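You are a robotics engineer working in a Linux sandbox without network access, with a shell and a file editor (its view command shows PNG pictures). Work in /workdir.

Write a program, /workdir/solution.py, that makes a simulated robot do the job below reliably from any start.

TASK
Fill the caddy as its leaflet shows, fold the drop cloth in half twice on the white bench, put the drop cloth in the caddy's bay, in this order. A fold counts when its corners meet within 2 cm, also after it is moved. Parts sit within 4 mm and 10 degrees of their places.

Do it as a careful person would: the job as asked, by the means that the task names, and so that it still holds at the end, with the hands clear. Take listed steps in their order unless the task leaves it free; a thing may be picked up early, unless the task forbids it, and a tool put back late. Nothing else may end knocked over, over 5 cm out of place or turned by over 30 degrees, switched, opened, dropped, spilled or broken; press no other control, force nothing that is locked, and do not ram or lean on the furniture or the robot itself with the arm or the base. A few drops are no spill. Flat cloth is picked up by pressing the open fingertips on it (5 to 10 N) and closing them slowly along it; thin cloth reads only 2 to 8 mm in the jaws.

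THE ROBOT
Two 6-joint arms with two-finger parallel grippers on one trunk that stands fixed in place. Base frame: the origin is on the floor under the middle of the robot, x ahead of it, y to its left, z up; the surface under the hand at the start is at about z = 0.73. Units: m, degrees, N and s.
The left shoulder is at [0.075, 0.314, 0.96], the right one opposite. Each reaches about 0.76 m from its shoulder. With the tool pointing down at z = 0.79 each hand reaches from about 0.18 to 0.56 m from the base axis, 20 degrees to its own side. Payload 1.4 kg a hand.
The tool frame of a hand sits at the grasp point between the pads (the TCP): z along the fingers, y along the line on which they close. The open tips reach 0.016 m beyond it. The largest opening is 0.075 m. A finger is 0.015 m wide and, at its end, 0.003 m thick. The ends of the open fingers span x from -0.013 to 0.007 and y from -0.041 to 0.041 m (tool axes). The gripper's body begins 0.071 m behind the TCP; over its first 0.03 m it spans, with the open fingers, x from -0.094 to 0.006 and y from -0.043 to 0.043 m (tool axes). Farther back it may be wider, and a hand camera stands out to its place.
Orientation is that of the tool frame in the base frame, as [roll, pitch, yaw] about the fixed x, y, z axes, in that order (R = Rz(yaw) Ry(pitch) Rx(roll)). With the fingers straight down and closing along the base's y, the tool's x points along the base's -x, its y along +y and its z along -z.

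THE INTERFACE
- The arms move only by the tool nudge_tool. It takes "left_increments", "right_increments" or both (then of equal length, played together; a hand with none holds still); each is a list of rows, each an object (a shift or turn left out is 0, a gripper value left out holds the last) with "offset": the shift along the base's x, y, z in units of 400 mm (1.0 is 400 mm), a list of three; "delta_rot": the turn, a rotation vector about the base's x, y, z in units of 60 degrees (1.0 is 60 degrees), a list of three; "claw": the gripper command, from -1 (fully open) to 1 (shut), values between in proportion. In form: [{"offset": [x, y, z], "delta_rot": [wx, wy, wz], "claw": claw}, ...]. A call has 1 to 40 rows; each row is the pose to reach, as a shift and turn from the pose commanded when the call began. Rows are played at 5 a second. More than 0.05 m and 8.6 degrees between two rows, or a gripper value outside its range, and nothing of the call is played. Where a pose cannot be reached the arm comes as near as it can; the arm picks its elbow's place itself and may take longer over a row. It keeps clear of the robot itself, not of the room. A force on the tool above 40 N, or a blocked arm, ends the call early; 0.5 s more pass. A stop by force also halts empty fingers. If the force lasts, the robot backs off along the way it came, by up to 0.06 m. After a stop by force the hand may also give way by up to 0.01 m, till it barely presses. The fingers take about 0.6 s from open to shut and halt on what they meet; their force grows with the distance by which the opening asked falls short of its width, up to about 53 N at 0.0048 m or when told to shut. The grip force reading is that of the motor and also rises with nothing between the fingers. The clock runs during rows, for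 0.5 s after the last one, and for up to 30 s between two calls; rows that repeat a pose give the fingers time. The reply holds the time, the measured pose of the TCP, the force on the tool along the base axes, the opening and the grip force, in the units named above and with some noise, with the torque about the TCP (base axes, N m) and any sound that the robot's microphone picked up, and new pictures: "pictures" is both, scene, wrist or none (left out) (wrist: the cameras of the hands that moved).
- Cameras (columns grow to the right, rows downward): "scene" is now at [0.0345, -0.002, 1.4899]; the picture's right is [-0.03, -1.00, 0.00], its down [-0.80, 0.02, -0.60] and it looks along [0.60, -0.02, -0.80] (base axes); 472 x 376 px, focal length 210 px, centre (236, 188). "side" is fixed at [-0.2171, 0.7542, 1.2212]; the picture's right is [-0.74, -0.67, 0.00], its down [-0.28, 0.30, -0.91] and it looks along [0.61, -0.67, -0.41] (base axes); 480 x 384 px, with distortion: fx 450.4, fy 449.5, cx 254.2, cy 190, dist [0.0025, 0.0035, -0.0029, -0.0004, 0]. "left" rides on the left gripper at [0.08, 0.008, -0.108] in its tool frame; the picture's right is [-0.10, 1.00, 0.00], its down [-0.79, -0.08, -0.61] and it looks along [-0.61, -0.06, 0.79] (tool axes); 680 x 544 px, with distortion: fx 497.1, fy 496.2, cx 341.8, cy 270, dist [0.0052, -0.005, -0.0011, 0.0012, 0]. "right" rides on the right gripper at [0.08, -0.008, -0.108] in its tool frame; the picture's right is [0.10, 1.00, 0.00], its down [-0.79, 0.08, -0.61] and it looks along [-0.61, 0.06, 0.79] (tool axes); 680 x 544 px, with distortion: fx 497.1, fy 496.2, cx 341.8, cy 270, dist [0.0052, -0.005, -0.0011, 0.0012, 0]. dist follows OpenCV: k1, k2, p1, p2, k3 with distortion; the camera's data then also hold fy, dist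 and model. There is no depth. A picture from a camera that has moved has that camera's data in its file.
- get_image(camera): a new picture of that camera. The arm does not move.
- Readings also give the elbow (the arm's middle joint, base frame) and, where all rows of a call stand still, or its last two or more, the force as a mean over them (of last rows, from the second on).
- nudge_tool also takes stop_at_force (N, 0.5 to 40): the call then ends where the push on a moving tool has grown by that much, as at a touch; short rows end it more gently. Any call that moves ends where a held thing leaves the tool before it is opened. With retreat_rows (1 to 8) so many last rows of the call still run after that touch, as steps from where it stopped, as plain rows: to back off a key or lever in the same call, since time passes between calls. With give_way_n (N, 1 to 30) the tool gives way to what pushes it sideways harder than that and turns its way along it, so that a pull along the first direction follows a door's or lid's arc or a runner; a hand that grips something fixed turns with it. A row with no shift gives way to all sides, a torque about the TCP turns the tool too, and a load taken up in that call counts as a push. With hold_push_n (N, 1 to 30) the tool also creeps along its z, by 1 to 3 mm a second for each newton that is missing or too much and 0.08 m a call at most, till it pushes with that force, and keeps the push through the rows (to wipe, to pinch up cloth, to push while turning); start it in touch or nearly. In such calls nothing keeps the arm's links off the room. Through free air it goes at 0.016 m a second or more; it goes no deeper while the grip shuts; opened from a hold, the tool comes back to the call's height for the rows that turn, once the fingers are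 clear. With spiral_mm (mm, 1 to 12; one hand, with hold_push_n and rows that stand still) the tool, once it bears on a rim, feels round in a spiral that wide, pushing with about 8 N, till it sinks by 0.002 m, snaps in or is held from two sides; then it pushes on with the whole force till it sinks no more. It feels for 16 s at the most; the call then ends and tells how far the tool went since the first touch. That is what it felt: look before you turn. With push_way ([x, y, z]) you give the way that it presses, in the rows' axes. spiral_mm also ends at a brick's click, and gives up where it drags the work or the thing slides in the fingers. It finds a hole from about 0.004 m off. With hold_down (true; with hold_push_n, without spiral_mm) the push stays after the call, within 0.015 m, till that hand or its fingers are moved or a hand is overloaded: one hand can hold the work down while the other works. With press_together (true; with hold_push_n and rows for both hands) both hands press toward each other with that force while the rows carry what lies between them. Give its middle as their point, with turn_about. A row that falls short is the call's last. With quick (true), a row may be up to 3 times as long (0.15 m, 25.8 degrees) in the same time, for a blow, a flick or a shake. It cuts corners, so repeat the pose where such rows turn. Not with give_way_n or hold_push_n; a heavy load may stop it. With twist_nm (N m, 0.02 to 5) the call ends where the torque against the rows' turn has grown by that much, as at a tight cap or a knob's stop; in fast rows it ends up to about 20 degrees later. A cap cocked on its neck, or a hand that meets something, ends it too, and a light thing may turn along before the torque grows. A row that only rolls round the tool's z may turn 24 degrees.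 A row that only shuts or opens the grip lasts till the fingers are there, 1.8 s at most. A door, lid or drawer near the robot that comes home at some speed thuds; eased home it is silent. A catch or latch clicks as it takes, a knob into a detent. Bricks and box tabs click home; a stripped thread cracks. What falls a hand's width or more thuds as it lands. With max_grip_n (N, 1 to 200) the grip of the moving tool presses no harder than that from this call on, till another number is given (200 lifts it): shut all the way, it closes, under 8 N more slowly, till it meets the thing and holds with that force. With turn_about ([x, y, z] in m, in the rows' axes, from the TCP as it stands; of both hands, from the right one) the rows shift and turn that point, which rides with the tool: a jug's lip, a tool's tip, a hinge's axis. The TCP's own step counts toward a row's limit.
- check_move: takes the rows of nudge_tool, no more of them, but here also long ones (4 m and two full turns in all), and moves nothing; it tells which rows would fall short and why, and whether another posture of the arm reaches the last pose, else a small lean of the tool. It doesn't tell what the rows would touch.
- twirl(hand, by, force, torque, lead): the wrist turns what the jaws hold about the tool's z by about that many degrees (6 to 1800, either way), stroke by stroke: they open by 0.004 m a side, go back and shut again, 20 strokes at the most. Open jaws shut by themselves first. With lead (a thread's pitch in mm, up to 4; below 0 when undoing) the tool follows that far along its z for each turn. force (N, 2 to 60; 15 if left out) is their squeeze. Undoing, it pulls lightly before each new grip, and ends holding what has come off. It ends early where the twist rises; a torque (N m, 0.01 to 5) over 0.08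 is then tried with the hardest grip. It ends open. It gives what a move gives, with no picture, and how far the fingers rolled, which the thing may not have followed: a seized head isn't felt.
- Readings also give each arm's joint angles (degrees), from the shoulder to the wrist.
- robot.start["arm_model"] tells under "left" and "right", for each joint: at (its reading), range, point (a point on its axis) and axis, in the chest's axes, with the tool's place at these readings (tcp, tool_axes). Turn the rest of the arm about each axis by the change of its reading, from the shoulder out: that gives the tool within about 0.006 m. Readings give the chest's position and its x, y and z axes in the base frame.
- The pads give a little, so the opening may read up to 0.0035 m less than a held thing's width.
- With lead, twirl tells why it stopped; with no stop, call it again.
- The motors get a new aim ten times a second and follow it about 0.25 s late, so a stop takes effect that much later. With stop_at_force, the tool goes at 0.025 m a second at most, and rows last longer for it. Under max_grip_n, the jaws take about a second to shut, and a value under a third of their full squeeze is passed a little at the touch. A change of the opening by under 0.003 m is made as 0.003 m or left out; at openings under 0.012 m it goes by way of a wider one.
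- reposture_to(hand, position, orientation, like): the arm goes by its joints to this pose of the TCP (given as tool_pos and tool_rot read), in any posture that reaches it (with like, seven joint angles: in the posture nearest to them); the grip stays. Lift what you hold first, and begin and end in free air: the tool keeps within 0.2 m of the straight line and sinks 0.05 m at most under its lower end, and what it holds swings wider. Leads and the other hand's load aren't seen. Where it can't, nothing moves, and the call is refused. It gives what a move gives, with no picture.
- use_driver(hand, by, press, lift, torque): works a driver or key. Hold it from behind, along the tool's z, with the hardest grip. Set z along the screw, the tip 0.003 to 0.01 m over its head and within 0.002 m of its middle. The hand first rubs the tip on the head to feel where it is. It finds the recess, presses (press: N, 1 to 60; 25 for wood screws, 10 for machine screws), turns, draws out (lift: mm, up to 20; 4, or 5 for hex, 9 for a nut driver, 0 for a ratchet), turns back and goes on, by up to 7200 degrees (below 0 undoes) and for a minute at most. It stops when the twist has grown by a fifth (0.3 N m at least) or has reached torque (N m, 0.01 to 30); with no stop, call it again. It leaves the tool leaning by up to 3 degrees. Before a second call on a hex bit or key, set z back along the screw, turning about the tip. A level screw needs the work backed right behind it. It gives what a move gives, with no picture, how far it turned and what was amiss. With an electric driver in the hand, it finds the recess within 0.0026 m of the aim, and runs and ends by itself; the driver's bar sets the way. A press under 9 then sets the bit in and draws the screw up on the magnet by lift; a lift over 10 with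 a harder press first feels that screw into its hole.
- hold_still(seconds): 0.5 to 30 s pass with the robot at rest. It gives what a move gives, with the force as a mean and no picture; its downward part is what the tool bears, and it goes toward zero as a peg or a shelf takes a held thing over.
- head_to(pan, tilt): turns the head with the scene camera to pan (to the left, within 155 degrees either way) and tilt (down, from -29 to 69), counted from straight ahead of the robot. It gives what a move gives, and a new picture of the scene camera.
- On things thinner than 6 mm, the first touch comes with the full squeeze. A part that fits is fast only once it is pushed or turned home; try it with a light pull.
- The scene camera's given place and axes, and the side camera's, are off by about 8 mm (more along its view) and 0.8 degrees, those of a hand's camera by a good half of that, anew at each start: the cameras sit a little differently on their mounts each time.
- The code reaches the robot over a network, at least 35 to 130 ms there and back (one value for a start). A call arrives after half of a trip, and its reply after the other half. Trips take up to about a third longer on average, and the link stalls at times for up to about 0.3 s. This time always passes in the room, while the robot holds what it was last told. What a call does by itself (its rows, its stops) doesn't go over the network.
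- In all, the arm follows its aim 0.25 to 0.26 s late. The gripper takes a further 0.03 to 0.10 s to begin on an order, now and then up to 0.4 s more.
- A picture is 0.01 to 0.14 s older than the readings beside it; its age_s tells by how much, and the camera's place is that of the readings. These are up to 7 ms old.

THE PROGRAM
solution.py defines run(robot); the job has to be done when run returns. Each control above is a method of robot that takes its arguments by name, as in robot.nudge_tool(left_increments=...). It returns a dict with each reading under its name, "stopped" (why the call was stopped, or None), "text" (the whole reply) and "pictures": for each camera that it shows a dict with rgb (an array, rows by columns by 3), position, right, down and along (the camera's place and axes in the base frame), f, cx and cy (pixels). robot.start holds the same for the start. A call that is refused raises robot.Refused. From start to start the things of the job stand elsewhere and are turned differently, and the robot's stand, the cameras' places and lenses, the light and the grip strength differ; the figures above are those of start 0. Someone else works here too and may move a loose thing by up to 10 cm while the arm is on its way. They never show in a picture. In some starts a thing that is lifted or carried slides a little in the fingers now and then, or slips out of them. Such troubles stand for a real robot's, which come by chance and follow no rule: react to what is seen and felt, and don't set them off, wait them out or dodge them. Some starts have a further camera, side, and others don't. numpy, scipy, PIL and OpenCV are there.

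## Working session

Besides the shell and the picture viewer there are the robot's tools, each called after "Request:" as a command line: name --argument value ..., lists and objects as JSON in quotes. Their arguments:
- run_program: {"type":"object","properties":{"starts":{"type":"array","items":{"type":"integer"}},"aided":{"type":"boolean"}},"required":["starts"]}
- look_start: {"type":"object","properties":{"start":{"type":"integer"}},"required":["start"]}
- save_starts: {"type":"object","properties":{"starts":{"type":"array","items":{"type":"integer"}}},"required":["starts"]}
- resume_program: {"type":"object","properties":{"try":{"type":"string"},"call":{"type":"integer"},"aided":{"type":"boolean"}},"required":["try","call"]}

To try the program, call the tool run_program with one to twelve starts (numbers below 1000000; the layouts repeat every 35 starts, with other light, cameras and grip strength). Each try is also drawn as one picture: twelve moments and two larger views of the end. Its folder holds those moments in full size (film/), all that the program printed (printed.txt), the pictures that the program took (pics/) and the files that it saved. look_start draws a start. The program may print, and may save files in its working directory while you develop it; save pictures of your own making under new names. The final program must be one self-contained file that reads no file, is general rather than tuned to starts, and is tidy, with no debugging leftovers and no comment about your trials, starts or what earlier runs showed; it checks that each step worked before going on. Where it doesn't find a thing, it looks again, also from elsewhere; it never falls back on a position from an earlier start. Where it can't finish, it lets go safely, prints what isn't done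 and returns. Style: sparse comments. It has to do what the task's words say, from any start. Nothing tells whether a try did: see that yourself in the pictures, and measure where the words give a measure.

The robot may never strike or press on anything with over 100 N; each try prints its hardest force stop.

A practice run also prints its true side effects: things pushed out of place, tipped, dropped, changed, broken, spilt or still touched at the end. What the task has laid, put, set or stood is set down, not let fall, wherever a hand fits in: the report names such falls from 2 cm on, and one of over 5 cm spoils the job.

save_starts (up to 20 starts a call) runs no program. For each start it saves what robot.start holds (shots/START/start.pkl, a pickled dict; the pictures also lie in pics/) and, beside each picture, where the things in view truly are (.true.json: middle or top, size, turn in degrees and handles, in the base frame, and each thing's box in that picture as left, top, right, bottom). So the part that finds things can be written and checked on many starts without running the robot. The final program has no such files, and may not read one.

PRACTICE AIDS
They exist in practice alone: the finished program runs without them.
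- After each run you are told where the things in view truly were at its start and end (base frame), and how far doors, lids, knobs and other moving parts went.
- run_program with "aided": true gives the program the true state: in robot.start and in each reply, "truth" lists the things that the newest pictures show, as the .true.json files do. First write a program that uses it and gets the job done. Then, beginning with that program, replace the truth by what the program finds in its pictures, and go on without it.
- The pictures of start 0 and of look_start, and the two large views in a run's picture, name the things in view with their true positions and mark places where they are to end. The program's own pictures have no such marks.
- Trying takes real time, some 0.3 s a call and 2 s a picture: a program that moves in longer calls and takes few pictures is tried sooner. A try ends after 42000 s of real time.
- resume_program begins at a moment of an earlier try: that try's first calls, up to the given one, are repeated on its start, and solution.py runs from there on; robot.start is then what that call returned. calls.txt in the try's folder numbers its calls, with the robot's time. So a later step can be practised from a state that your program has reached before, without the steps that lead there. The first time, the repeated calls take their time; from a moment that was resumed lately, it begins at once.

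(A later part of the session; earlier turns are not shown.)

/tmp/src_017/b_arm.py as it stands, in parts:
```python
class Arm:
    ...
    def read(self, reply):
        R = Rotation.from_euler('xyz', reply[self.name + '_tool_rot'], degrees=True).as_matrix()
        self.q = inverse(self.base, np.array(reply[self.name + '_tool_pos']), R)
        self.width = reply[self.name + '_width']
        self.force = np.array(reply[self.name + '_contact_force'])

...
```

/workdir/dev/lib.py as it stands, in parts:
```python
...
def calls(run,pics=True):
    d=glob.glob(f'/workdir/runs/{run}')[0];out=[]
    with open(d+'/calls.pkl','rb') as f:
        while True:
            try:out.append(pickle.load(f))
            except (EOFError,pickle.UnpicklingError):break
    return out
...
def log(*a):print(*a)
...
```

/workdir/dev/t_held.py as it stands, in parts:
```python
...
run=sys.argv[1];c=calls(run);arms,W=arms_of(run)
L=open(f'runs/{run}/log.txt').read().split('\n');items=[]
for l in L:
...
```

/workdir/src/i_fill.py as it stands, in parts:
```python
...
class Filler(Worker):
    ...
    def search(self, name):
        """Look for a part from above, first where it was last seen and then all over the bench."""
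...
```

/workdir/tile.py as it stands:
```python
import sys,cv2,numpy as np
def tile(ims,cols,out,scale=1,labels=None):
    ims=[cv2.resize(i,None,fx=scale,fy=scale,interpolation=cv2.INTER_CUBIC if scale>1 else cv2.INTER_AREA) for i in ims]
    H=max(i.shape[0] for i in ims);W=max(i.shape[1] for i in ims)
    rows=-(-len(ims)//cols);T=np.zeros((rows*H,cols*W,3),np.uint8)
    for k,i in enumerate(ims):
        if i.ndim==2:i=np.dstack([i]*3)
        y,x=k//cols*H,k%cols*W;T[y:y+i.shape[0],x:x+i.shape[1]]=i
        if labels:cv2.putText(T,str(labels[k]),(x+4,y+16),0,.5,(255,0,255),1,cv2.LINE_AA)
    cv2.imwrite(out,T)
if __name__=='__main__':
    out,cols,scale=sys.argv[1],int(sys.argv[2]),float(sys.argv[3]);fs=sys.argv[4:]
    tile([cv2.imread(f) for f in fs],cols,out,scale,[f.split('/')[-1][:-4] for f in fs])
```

```bash
cd /workdir && for s in 8 12 13 15 16; do echo "== $s"; grep -E ">>|FOLD1 err|Error|Trouble" runs/019_start$s/log.txt | cut -c1-200; done
```

```text
== 8
   FOLD1 errors 0.042 [array([-0.002,  0.004,  0.002]), array([-0.006,  0.006,  0.002])] centre off [0.016 0.015]
   >> C up [[-3,20],[2,22],[2,20],[-3,19]]
   >> widths 0.003 0.0067 (0.05, 0.05, 0.022, 5) [[-20,13],[24,13],[19,12],[-18,12]]
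   >> two L45 d25 hang 21 [[-6,-6,3],[6,1,11],[4,1,-8],[-3,4,-8]] z 18
   >> two L45 d25 touch 48 [[-11,-3,3],[32,-9,-1],[-7,4,-1],[-13,7,-1]] z 1
   >> two L45 d25 laid 30 [[-3,-3,3],[20,-3,-1],[-7,3,-1],[-9,4,0]] z 1
   >> lean got [42, 44] K moved 32 len 120
   >> two L58 d25 hang 22 [[-4,-5,2],[5,0,13],[2,0,-7],[-3,5,-7]] z 25
   >> two L58 d25 touch 42 [[-10,-3,2],[30,-5,-1],[-8,2,-1],[-11,5,0]] z 1
   >> two L58 d25 laid 29 [[-3,-4,2],[20,-2,-2],[-9,3,-2],[-9,3,0]] z 1
   >> lean got [54, 55] K moved 34 len 121
   >> FREE 29 [[-2,-4,2],[20,-2,-2],[-9,2,-2],[-9,3,0]] z 1
   >> fromB L45 d25 hang 66 [[35,13,6],[-25,-16,11],[-20,7,-3],[10,-4,-13]] z 132
   >> fromB L45 d25 touch 52 [[26,10,2],[-18,-14,13],[-13,5,-4],[5,-1,-10]] z 34
   >> fromB L45 d25 laid 28 [[11,11,-3],[7,-15,3],[-10,5,1],[-9,-1,-2]] z 1
   >> lean got [47] K moved 148 len 97
   >> FREE 27 [[11,12,-3],[7,-15,2],[-9,4,1],[-8,-1,-2]] z 1
== 12
   FOLD1 errors 0.042 [array([-0.005, -0.   ,  0.002]), array([-0.006,  0.001,  0.002])] centre off [ 0.026 -0.031]
   >> C up [[-5,26],[2,13],[0,10],[-3,22]]
   >> widths 0.0032 0.004 (0.03, 0.072, 0.018, 8) [[-52,0],[44,-3],[28,-2],[-49,0]]
   >> two L45 d25 hang 33 [[15,1,-2],[-12,4,17],[-5,-1,-5],[2,-4,-9]] z 33
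   >> two L45 d25 touch 32 [[17,2,-2],[9,6,3],[-13,-1,0],[-14,-7,-2]] z 1
   >> two L45 d25 laid 28 [[8,3,-3],[14,4,2],[-9,-3,2],[-12,-5,-2]] z 1
   >> lean got [45, 45] K moved 36 len 120
   >> two L85 d25 hang 34 [[11,-2,-2],[-8,7,20],[-8,-3,-6],[4,-2,-10]] z 33
   >> two L85 d25 touch 38 [[22,3,-3],[5,5,8],[-13,-4,-2],[-14,-4,-3]] z 1
   >> two L85 d25 laid 33 [[17,4,-2],[12,5,3],[-13,-4,1],[-15,-5,-2]] z 1
   >> lean got [65, 67] K moved 38 len 106
   >> two L58 d25 hang 34 [[13,-1,-3],[-9,6,20],[-7,-5,-7],[2,0,-11]] z 40
   >> two L58 d25 touch 30 [[16,1,-2],[9,5,5],[-13,-4,1],[-13,-3,-2]] z 1
   >> two L58 d25 laid 30 [[8,2,-3],[15,6,3],[-11,-4,2],[-13,-4,-2]] z 1
   >> lean got [57, 57] K moved 36 len 119
   >> FREE 29 [[8,2,-3],[14,6,3],[-10,-4,2],[-12,-4,-2]] z 1
== 13
   FOLD1 errors 0.042 [array([-0.004,  0.001,  0.004]), array([-0.001, -0.   ,  0.002])] centre off [0.01 0.01]
   >> widths 0.003 0.0043 (None, 0.064, 0.022, 10) [[-32,-8],[39,-11],[24,-7],[-31,-9]]
   >> two L85 d25 hang 38 [[-22,-4,4],[14,0,4],[13,2,-6],[-5,2,0]] z 36
   >> two L85 d25 touch 27 [[-9,-4,1],[18,-1,0],[-3,2,0],[-7,2,0]] z 1
   >> two L85 d25 laid 22 [[-5,-2,4],[16,-2,-2],[-5,2,-2],[-6,2,-1]] z 1
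   >> lean got [67, 60] K moved 49 len 91
   >> two L58 d25 hang 44 [[-29,-4,5],[14,-6,8],[13,-2,-9],[3,12,-2]] z 41
   >> two L58 d25 touch 63 [[-22,-3,1],[41,-3,0],[1,-1,0],[-19,7,0]] z 1
   >> two L58 d25 laid 26 [[-6,-3,3],[19,0,-2],[-6,0,-2],[-6,2,0]] z 1
   >> lean got [57, 56] K moved 49 len 107
   >> FREE 25 [[-6,-3,3],[18,0,-2],[-6,0,-2],[-7,2,0]] z 1
== 15
   FOLD1 errors 0.042 [array([-0.007, -0.001,  0.002]), array([-0.006,  0.   ,  0.002])] centre off [ 0.022 -0.023]
   >> C up [[-3,28],[5,32],[5,30],[-5,25]]
   >> widths 0.0027 0.008 (0.08, 0.045, 0.018, 5) [[-26,19],[19,30],[18,26],[-22,20]]
   >> two L45 d25 hang 38 [[1,21,4],[4,-2,10],[-4,-6,-6],[-1,-14,-10]] z 22
   >> two L45 d25 touch 42 [[20,17,-2],[2,-1,4],[-12,-5,1],[-11,-12,-2]] z 1
   >> two L45 d25 laid 37 [[16,15,-2],[5,2,4],[-10,-4,2],[-10,-12,-2]] z 1
   >> lean got [46, 44] K moved 26 len 133
   >> two L58 d25 hang 39 [[-1,21,4],[2,2,12],[-4,-7,-7],[4,-15,-9]] z 29
   >> two L58 d25 touch 40 [[18,18,-1],[5,1,1],[-14,-7,2],[-10,-12,-1]] z 1
   >> two L58 d25 laid 41 [[16,18,-2],[6,2,4],[-12,-8,2],[-10,-13,-2]] z 1
   >> lean got [58, 56] K moved 28 len 132
   >> FREE 41 [[16,18,-2],[6,2,4],[-12,-8,2],[-10,-13,-2]] z 1
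   >> fromB L45 d25 hang 52 [[23,-21,19],[-10,14,1],[-5,7,-10],[-7,1,-9]] z 118
   >> fromB L45 d25 touch 61 [[18,-30,22],[-9,20,-1],[-4,8,-11],[-4,2,-10]] z 16
   >> fromB L45 d25 laid 72 [[25,-41,-7],[-7,23,4],[-5,23,1],[-13,-4,4]] z 1
   >> lean got [46] K moved 123 len 117
   >> FREE 73 [[25,-42,-7],[-7,23,3],[-5,23,0],[-13,-5,4]] z 1
== 16
   FOLD1 errors 0.042 [array([0.001, 0.01 , 0.002]), array([-0.008,  0.007,  0.001])] centre off [ 0.036 -0.019]
   >> C up [[-2,13],[1,13],[0,13],[0,11]]
   >> widths 0.005 0.009 (0.03, 0.056, 0.025, 8) [[-25,0],[26,2],[20,3],[-18,1]]
   >> two L85 d25 hang 146 [[-11,50,8],[-27,52,23],[-29,-49,-15],[67,-53,-16]] z 1
   >> two L85 d25 touch 144 [[-9,48,-1],[-32,51,4],[-29,-49,-1],[69,-50,-1]] z 1
   >> two L85 d25 laid 123 [[1,46,0],[-1,57,2],[-49,-57,0],[48,-46,0]] z 1
   >> lean got [62, 69] K moved 56 len 95
   >> two L45 d25 hang 153 [[-2,63,16],[-40,58,29],[-20,-77,-22],[62,-43,-23]] z 1
   >> two L45 d25 touch 131 [[-3,55,-2],[-36,53,8],[-24,-75,-3],[62,-33,-3]] z 1
   >> two L45 d25 laid 143 [[3,52,-1],[-6,58,3],[-36,-81,-1],[39,-29,-1]] z 1
   >> lean got [46, 43] K moved 53 len 110
   >> two L58 d25 hang 162 [[9,65,13],[-21,62,28],[-38,-87,-20],[50,-40,-22]] z 1
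   >> two L58 d25 touch 159 [[19,61,2],[-13,57,5],[-48,-83,-3],[43,-35,-3]] z 1
   >> two L58 d25 laid 153 [[21,55,-2],[13,57,2],[-59,-76,2],[26,-35,-1]] z 1
   >> lean got [57, 54] K moved 35 len 127
   >> FREE 153 [[21,54,-2],[12,58,2],[-59,-77,2],[26,-36,-1]] z 1
   >> scoop 154 [[21,54,-2],[12,58,2],[-59,-77,2],[26,-36,-1]] z 1
   >> scoop 157 [[21,56,-1],[12,59,3],[-60,-78,1],[26,-36,-1]] z 1
   >> regrip (2, 50, 0.03, 0.03, 0) w 0.0034 155 [[22,55,-2],[12,59,2],[-60,-77,1],[26,-36,-2]] z 1
   >> mid L58 d25 hang 56 [[16,8,5],[-9,30,9],[-17,-16,-6],[10,-21,-6]] z 1
   >> mid L58 d25 touch 76 [[31,18,9],[10,39,-3],[-30,-23,-2],[-11,-34,-4]] z 3
   >> mid L58 d25 laid 82 [[34,8,5],[11,42,-2],[-28,-16,-2],[-18,-34,-2]] z 2
   >> lean got [59] K moved 6 len 147
   >> FREE 82 [[33,8,5],[11,42,-3],[-27,-16,-1],[-18,-34,-2]] z 1
```

```bash
cd /workdir && cat dev/sheet.py; ls runs/019_start7/pics | tr '\n' ' '; grep -E "CLOTH" runs/019_start7/log.txt | cut -c1-60
```

```text
# sheet.py run cam calls... -> /tmp/s.png ; cam may be a list like side,left ; crop via env CROP=x0,y0,x1,y1 (side/scene), K scale
exec(open('/workdir/dev/lib.py').read())
run,cams=sys.argv[1],sys.argv[2].split(',');C=calls(run);want=[int(x) for x in sys.argv[3:]]
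crop=[int(x) for x in os.environ['CROP'].split(',')] if 'CROP' in os.environ else None
W=int(os.environ.get('W',400));ims=[]
for i in want:
    for j in range(i,len(C)):
        p=C[j][2].get('pictures') or {}
        hit=[c for c in cams if c in p]
        if hit:
            for c in hit:
                im=cv2.imdecode(p[c]['rgb'],1)[...,::-1]
                if crop: im=im[crop[1]:crop[3],crop[0]:crop[2]]
                im=cv2.resize(im,(W,int(W*im.shape[0]/im.shape[1])),interpolation=cv2.INTER_CUBIC if W>im.shape[1] else cv2.INTER_AREA).copy()
                cv2.putText(im,f'{j} {c}',(4,16),0,.5,(0,0,255),2);ims.append(im)
            break
n=int(os.environ.get('N',4));h=max(i.shape[0] for i in ims)
out=np.zeros((h*((len(ims)+n-1)//n),W*n,3),np.uint8)
for k,im in enumerate(ims): out[h*(k//n):h*(k//n)+im.shape[0],W*(k%n):W*(k%n+1)]=im
cv2.imwrite(os.environ.get('O','/tmp/s.png'),out)
000_left.json 000_left.png 000_right.json 000_right.png 000_scene.json 000_scene.png 000_side.json 000_side.png 001_scene.json 001_scene.png 006_left.json 006_left.png 006_right.json 006_right.png 007_right.json 007_right.png 012_left.json 012_left.png 012_right.json 012_right.png 013_scene.json 013_scene.png 014_left.json 014_left.png 014_right.json 014_right.png 014_scene.json 014_scene.png 015_side.json 015_side.png 016_left.json 016_left.png 016_right.json 016_right.png 016_scene.json 016_scene.png 017_side.json 017_side.png 018_scene.json 018_scene.png 019_side.json 019_side.png 020_left.json 020_left.png 020_right.json 020_right.png 020_scene.json 020_scene.png 021_scene.json 021_scene.png 023_left.json 023_left.png 023_right.json 023_right.png 024_side.json 024_side.png 025_scene.json 025_scene.png 031_left.json 031_left.png 036_left.json 036_left.png 037_scene.json 037_scene.png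 041_right.json 041_right.png 042_right.json 042_right.png 047_right.json 047_right.png 048_scene.json 048_scene.png 049_left.json 049_left.png 049_right.json 049_right.png 051_side.json 051_side.png 053_side.json 053_side.png 054_left.json 054_left.png 054_right.json 054_right.png 056_side.json 056_side.png 057_left.json 057_left.png 057_right.json 057_right.png 059_side.json 059_side.png 061_side.json 061_side.png 062_left.json 062_left.png 062_right.json 062_right.png 064_side.json 064_side.png 066_left.json 066_left.png 066_right.json 066_right.png 067_side.json 067_side.png 068_scene.json 068_scene.png 072_right.json 072_right.png 078_right.json 078_right.png 079_right.json 079_right.png 080_side.json 080_side.png 081_right.json 081_right.png 083_side.json 083_side.png 085_right.json 085_right.png 086_scene.json 086_scene.png 088_right.json 088_right.png 089_side.json 089_side.png 090_scene.json 090_scene.png 091_right.json 091_right.png 094_right.json 094_right.png 099_right.json 099_right.png 100_scene.json 100_scene.png 101_right.json 101_right.png 102_side.json 102_side.png 104_side.json 104_side.png 105_right.json 105_right.png 107_side.json 107_side.png 109_right.json 109_right.png 110_side.json 110_side.png 111_scene.json 111_scene.png    CLOTH pinched 11 t 23 [[0.261, 0.196, 0.75], [0.248, -0.0
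   CLOTH arc 13 t 28 [[0.426, 0.196, 0.751], [0.416, -0.1, 0
   CLOTH arc 15 t 32 [[0.188, -0.047, 0.759], [0.436, -0.21,
   CLOTH arc 17 t 35 [[0.208, -0.026, 0.731], [0.441, -0.211
   CLOTH arc 19 t 40 [[0.239, -0.002, 0.733], [0.477, -0.182
   CLOTH FOLD1 23 t 43 [[0.239, -0.002, 0.733], [0.476, -0.1
   CLOTH C up 32 t 65 [[0.247, 0.007, 0.733], [0.482, -0.173
   CLOTH pinched 41 t 79 [[0.256, -0.015, 0.733], [0.447, -0
   CLOTH two L85 d25 hang 43 t 86 [[0.556, -0.122, 0.749], [
   CLOTH two L85 d25 touch 45 t 90 [[0.557, -0.121, 0.731], 
   CLOTH two L85 d25 laid 47 t 94 [[0.527, -0.124, 0.731], [
   CLOTH two L58 d25 hang 49 t 100 [[0.573, -0.121, 0.763], 
   CLOTH two L58 d25 touch 51 t 104 [[0.558, -0.122, 0.731],
   CLOTH two L58 d25 laid 53 t 107 [[0.535, -0.123, 0.731], 
   CLOTH FREE 57 t 111 [[0.536, -0.125, 0.731], [0.537, -0.1
   CLOTH packet 60 t 128 [[0.536, -0.125, 0.731], [0.537, -0
   CLOTH scoop 67 t 138 [[0.544, -0.127, 0.731], [0.545, -0.
   CLOTH scoop 69 t 140 [[0.559, -0.132, 0.731], [0.559, -0.
   CLOTH regrip (2, 66, 0.06, 0.04, 0) w 0.0 72 t 143 [[0.55
   CLOTH FREE 76 t 147 [[0.559, -0.132, 0.731], [0.559, -0.1
   CLOTH packet 77 t 150 [[0.559, -0.132, 0.731], [0.559, -0
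   CLOTH regrip (1, 0.03) w 0.0029 85 t 161 [[0.552, -0.132,
   CLOTH mid L10 d25 hang 87 t 166 [[0.56, -0.055, 0.731], [
   CLOTH mid L10 d25 touch 89 t 169 [[0.559, -0.055, 0.731],
   CLOTH mid L10 d25 laid 91 t 172 [[0.527, -0.07, 0.731], [
   CLOTH FREE 95 t 176 [[0.527, -0.071, 0.731], [0.538, -0.0
```

```bash
cd /workdir && W=500 N=3 python dev/sheet.py 019_start7 left,right,side 19 41 42 43 47 57 59 && echo ok
```

```text
ok
```

View /tmp/s.png

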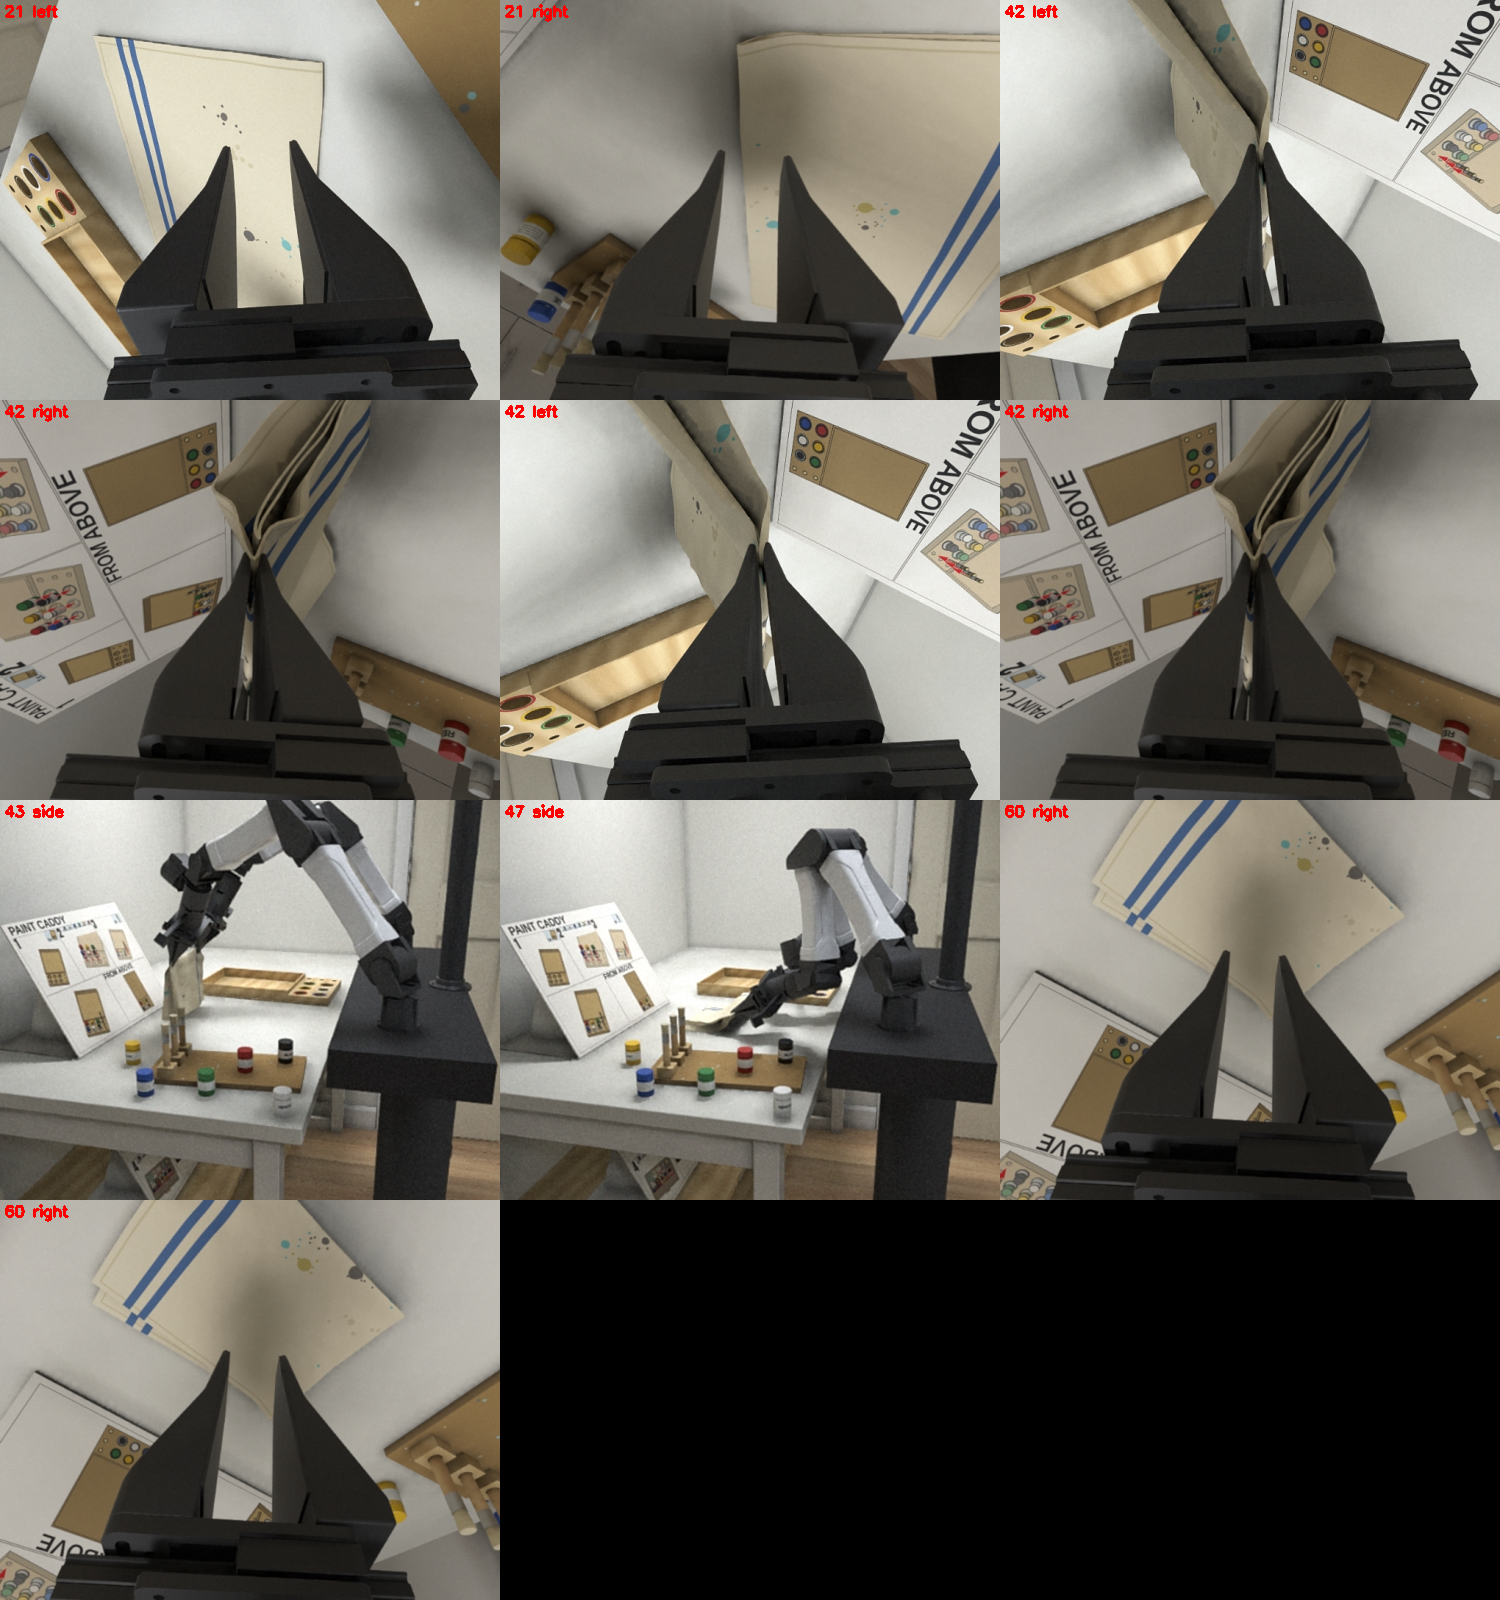

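```bash
cd /workdir && cat > /tmp/b.py <<'E'
exec(open('/workdir/dev/lib.py').read())
import re
ims=[]
for s in sys.argv[1].split(','):
    run=f'019_start{s}';C=calls(run);L=open(f'runs/{run}/log.txt').read()
    n=int(re.search(r'CLOTH pinched (\d+)',L[L.index('FOLD1 err'):]).group(1))
    cam='left' if s in('5','8','13') else 'right'
    idx=[j for j in range(len(C)) if cam in (C[j][2].get('pictures') or {})]
    k=max(i for i,j in enumerate(idx) if j<=n)
    for j in idx[k-1:k+3]:
        im=cv2.imdecode(C[j][2]['pictures'][cam]['rgb'],1)[...,::-1][0:400,170:530].copy()
        cv2.putText(im,f'{s} {j} {C[j][2].get(cam+"_width")}',(4,16),0,.5,(0,0,255),2);ims.append(im)
out=np.vstack([np.hstack(ims[i:i+4]) for i in range(0,len(ims),4)]);cv2.imwrite('/tmp/s.png',out)
E
python /tmp/b.py 2,8,15,13
```

```text
(no output)
```

View /tmp/s.png

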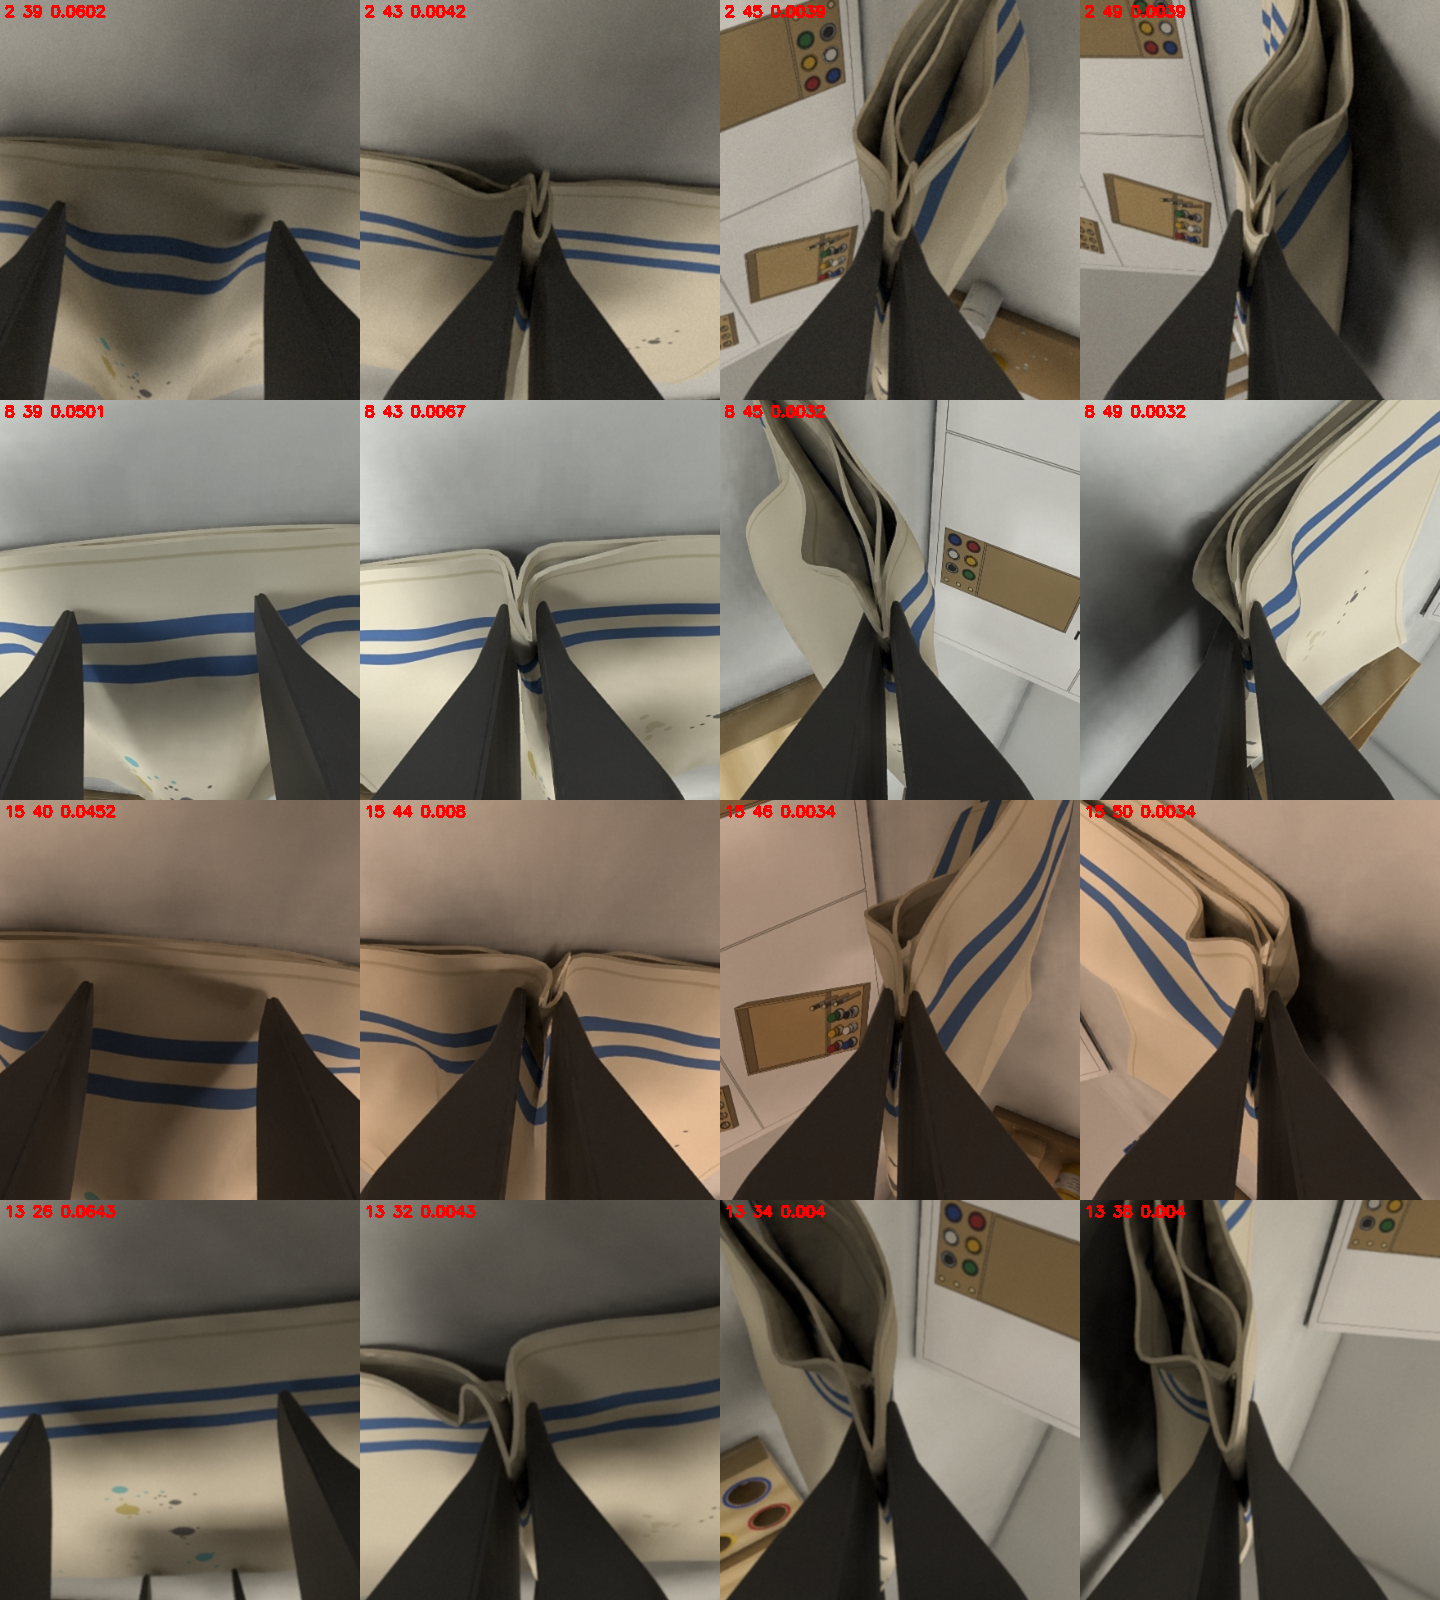

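```bash
cd /workdir && cat > /tmp/c.py <<'E'
exec(open('/workdir/dev/lib.py').read())
import re
ims=[]
for s in sys.argv[1].split(','):
    run=f'019_start{s}';C=calls(run);L=open(f'runs/{run}/log.txt').read()
    n=int(re.search(r'CLOTH two L\d+ d25 hang (\d+)',L).group(1))
    row=[]
    for cam in ('left','right'):
        j=max(j for j in range(n+1) if cam in (C[j][2].get('pictures') or {}))
        im=cv2.imdecode(C[j][2]['pictures'][cam]['rgb'],1)[...,::-1][0:400,140:540].copy()
        cv2.putText(im,f'{s} {j} {cam}',(4,16),0,.5,(0,0,255),2);row.append(im)
    ims+=row
out=np.vstack([np.hstack(ims[i:i+4]) for i in range(0,len(ims),4)]);cv2.imwrite('/tmp/s.png',out)
E
python /tmp/c.py 1,12,5,8; O=/tmp/t.png W=500 N=3 python dev/sheet.py 019_start8 left,right 11 13 15
```

```text
(no output)
```

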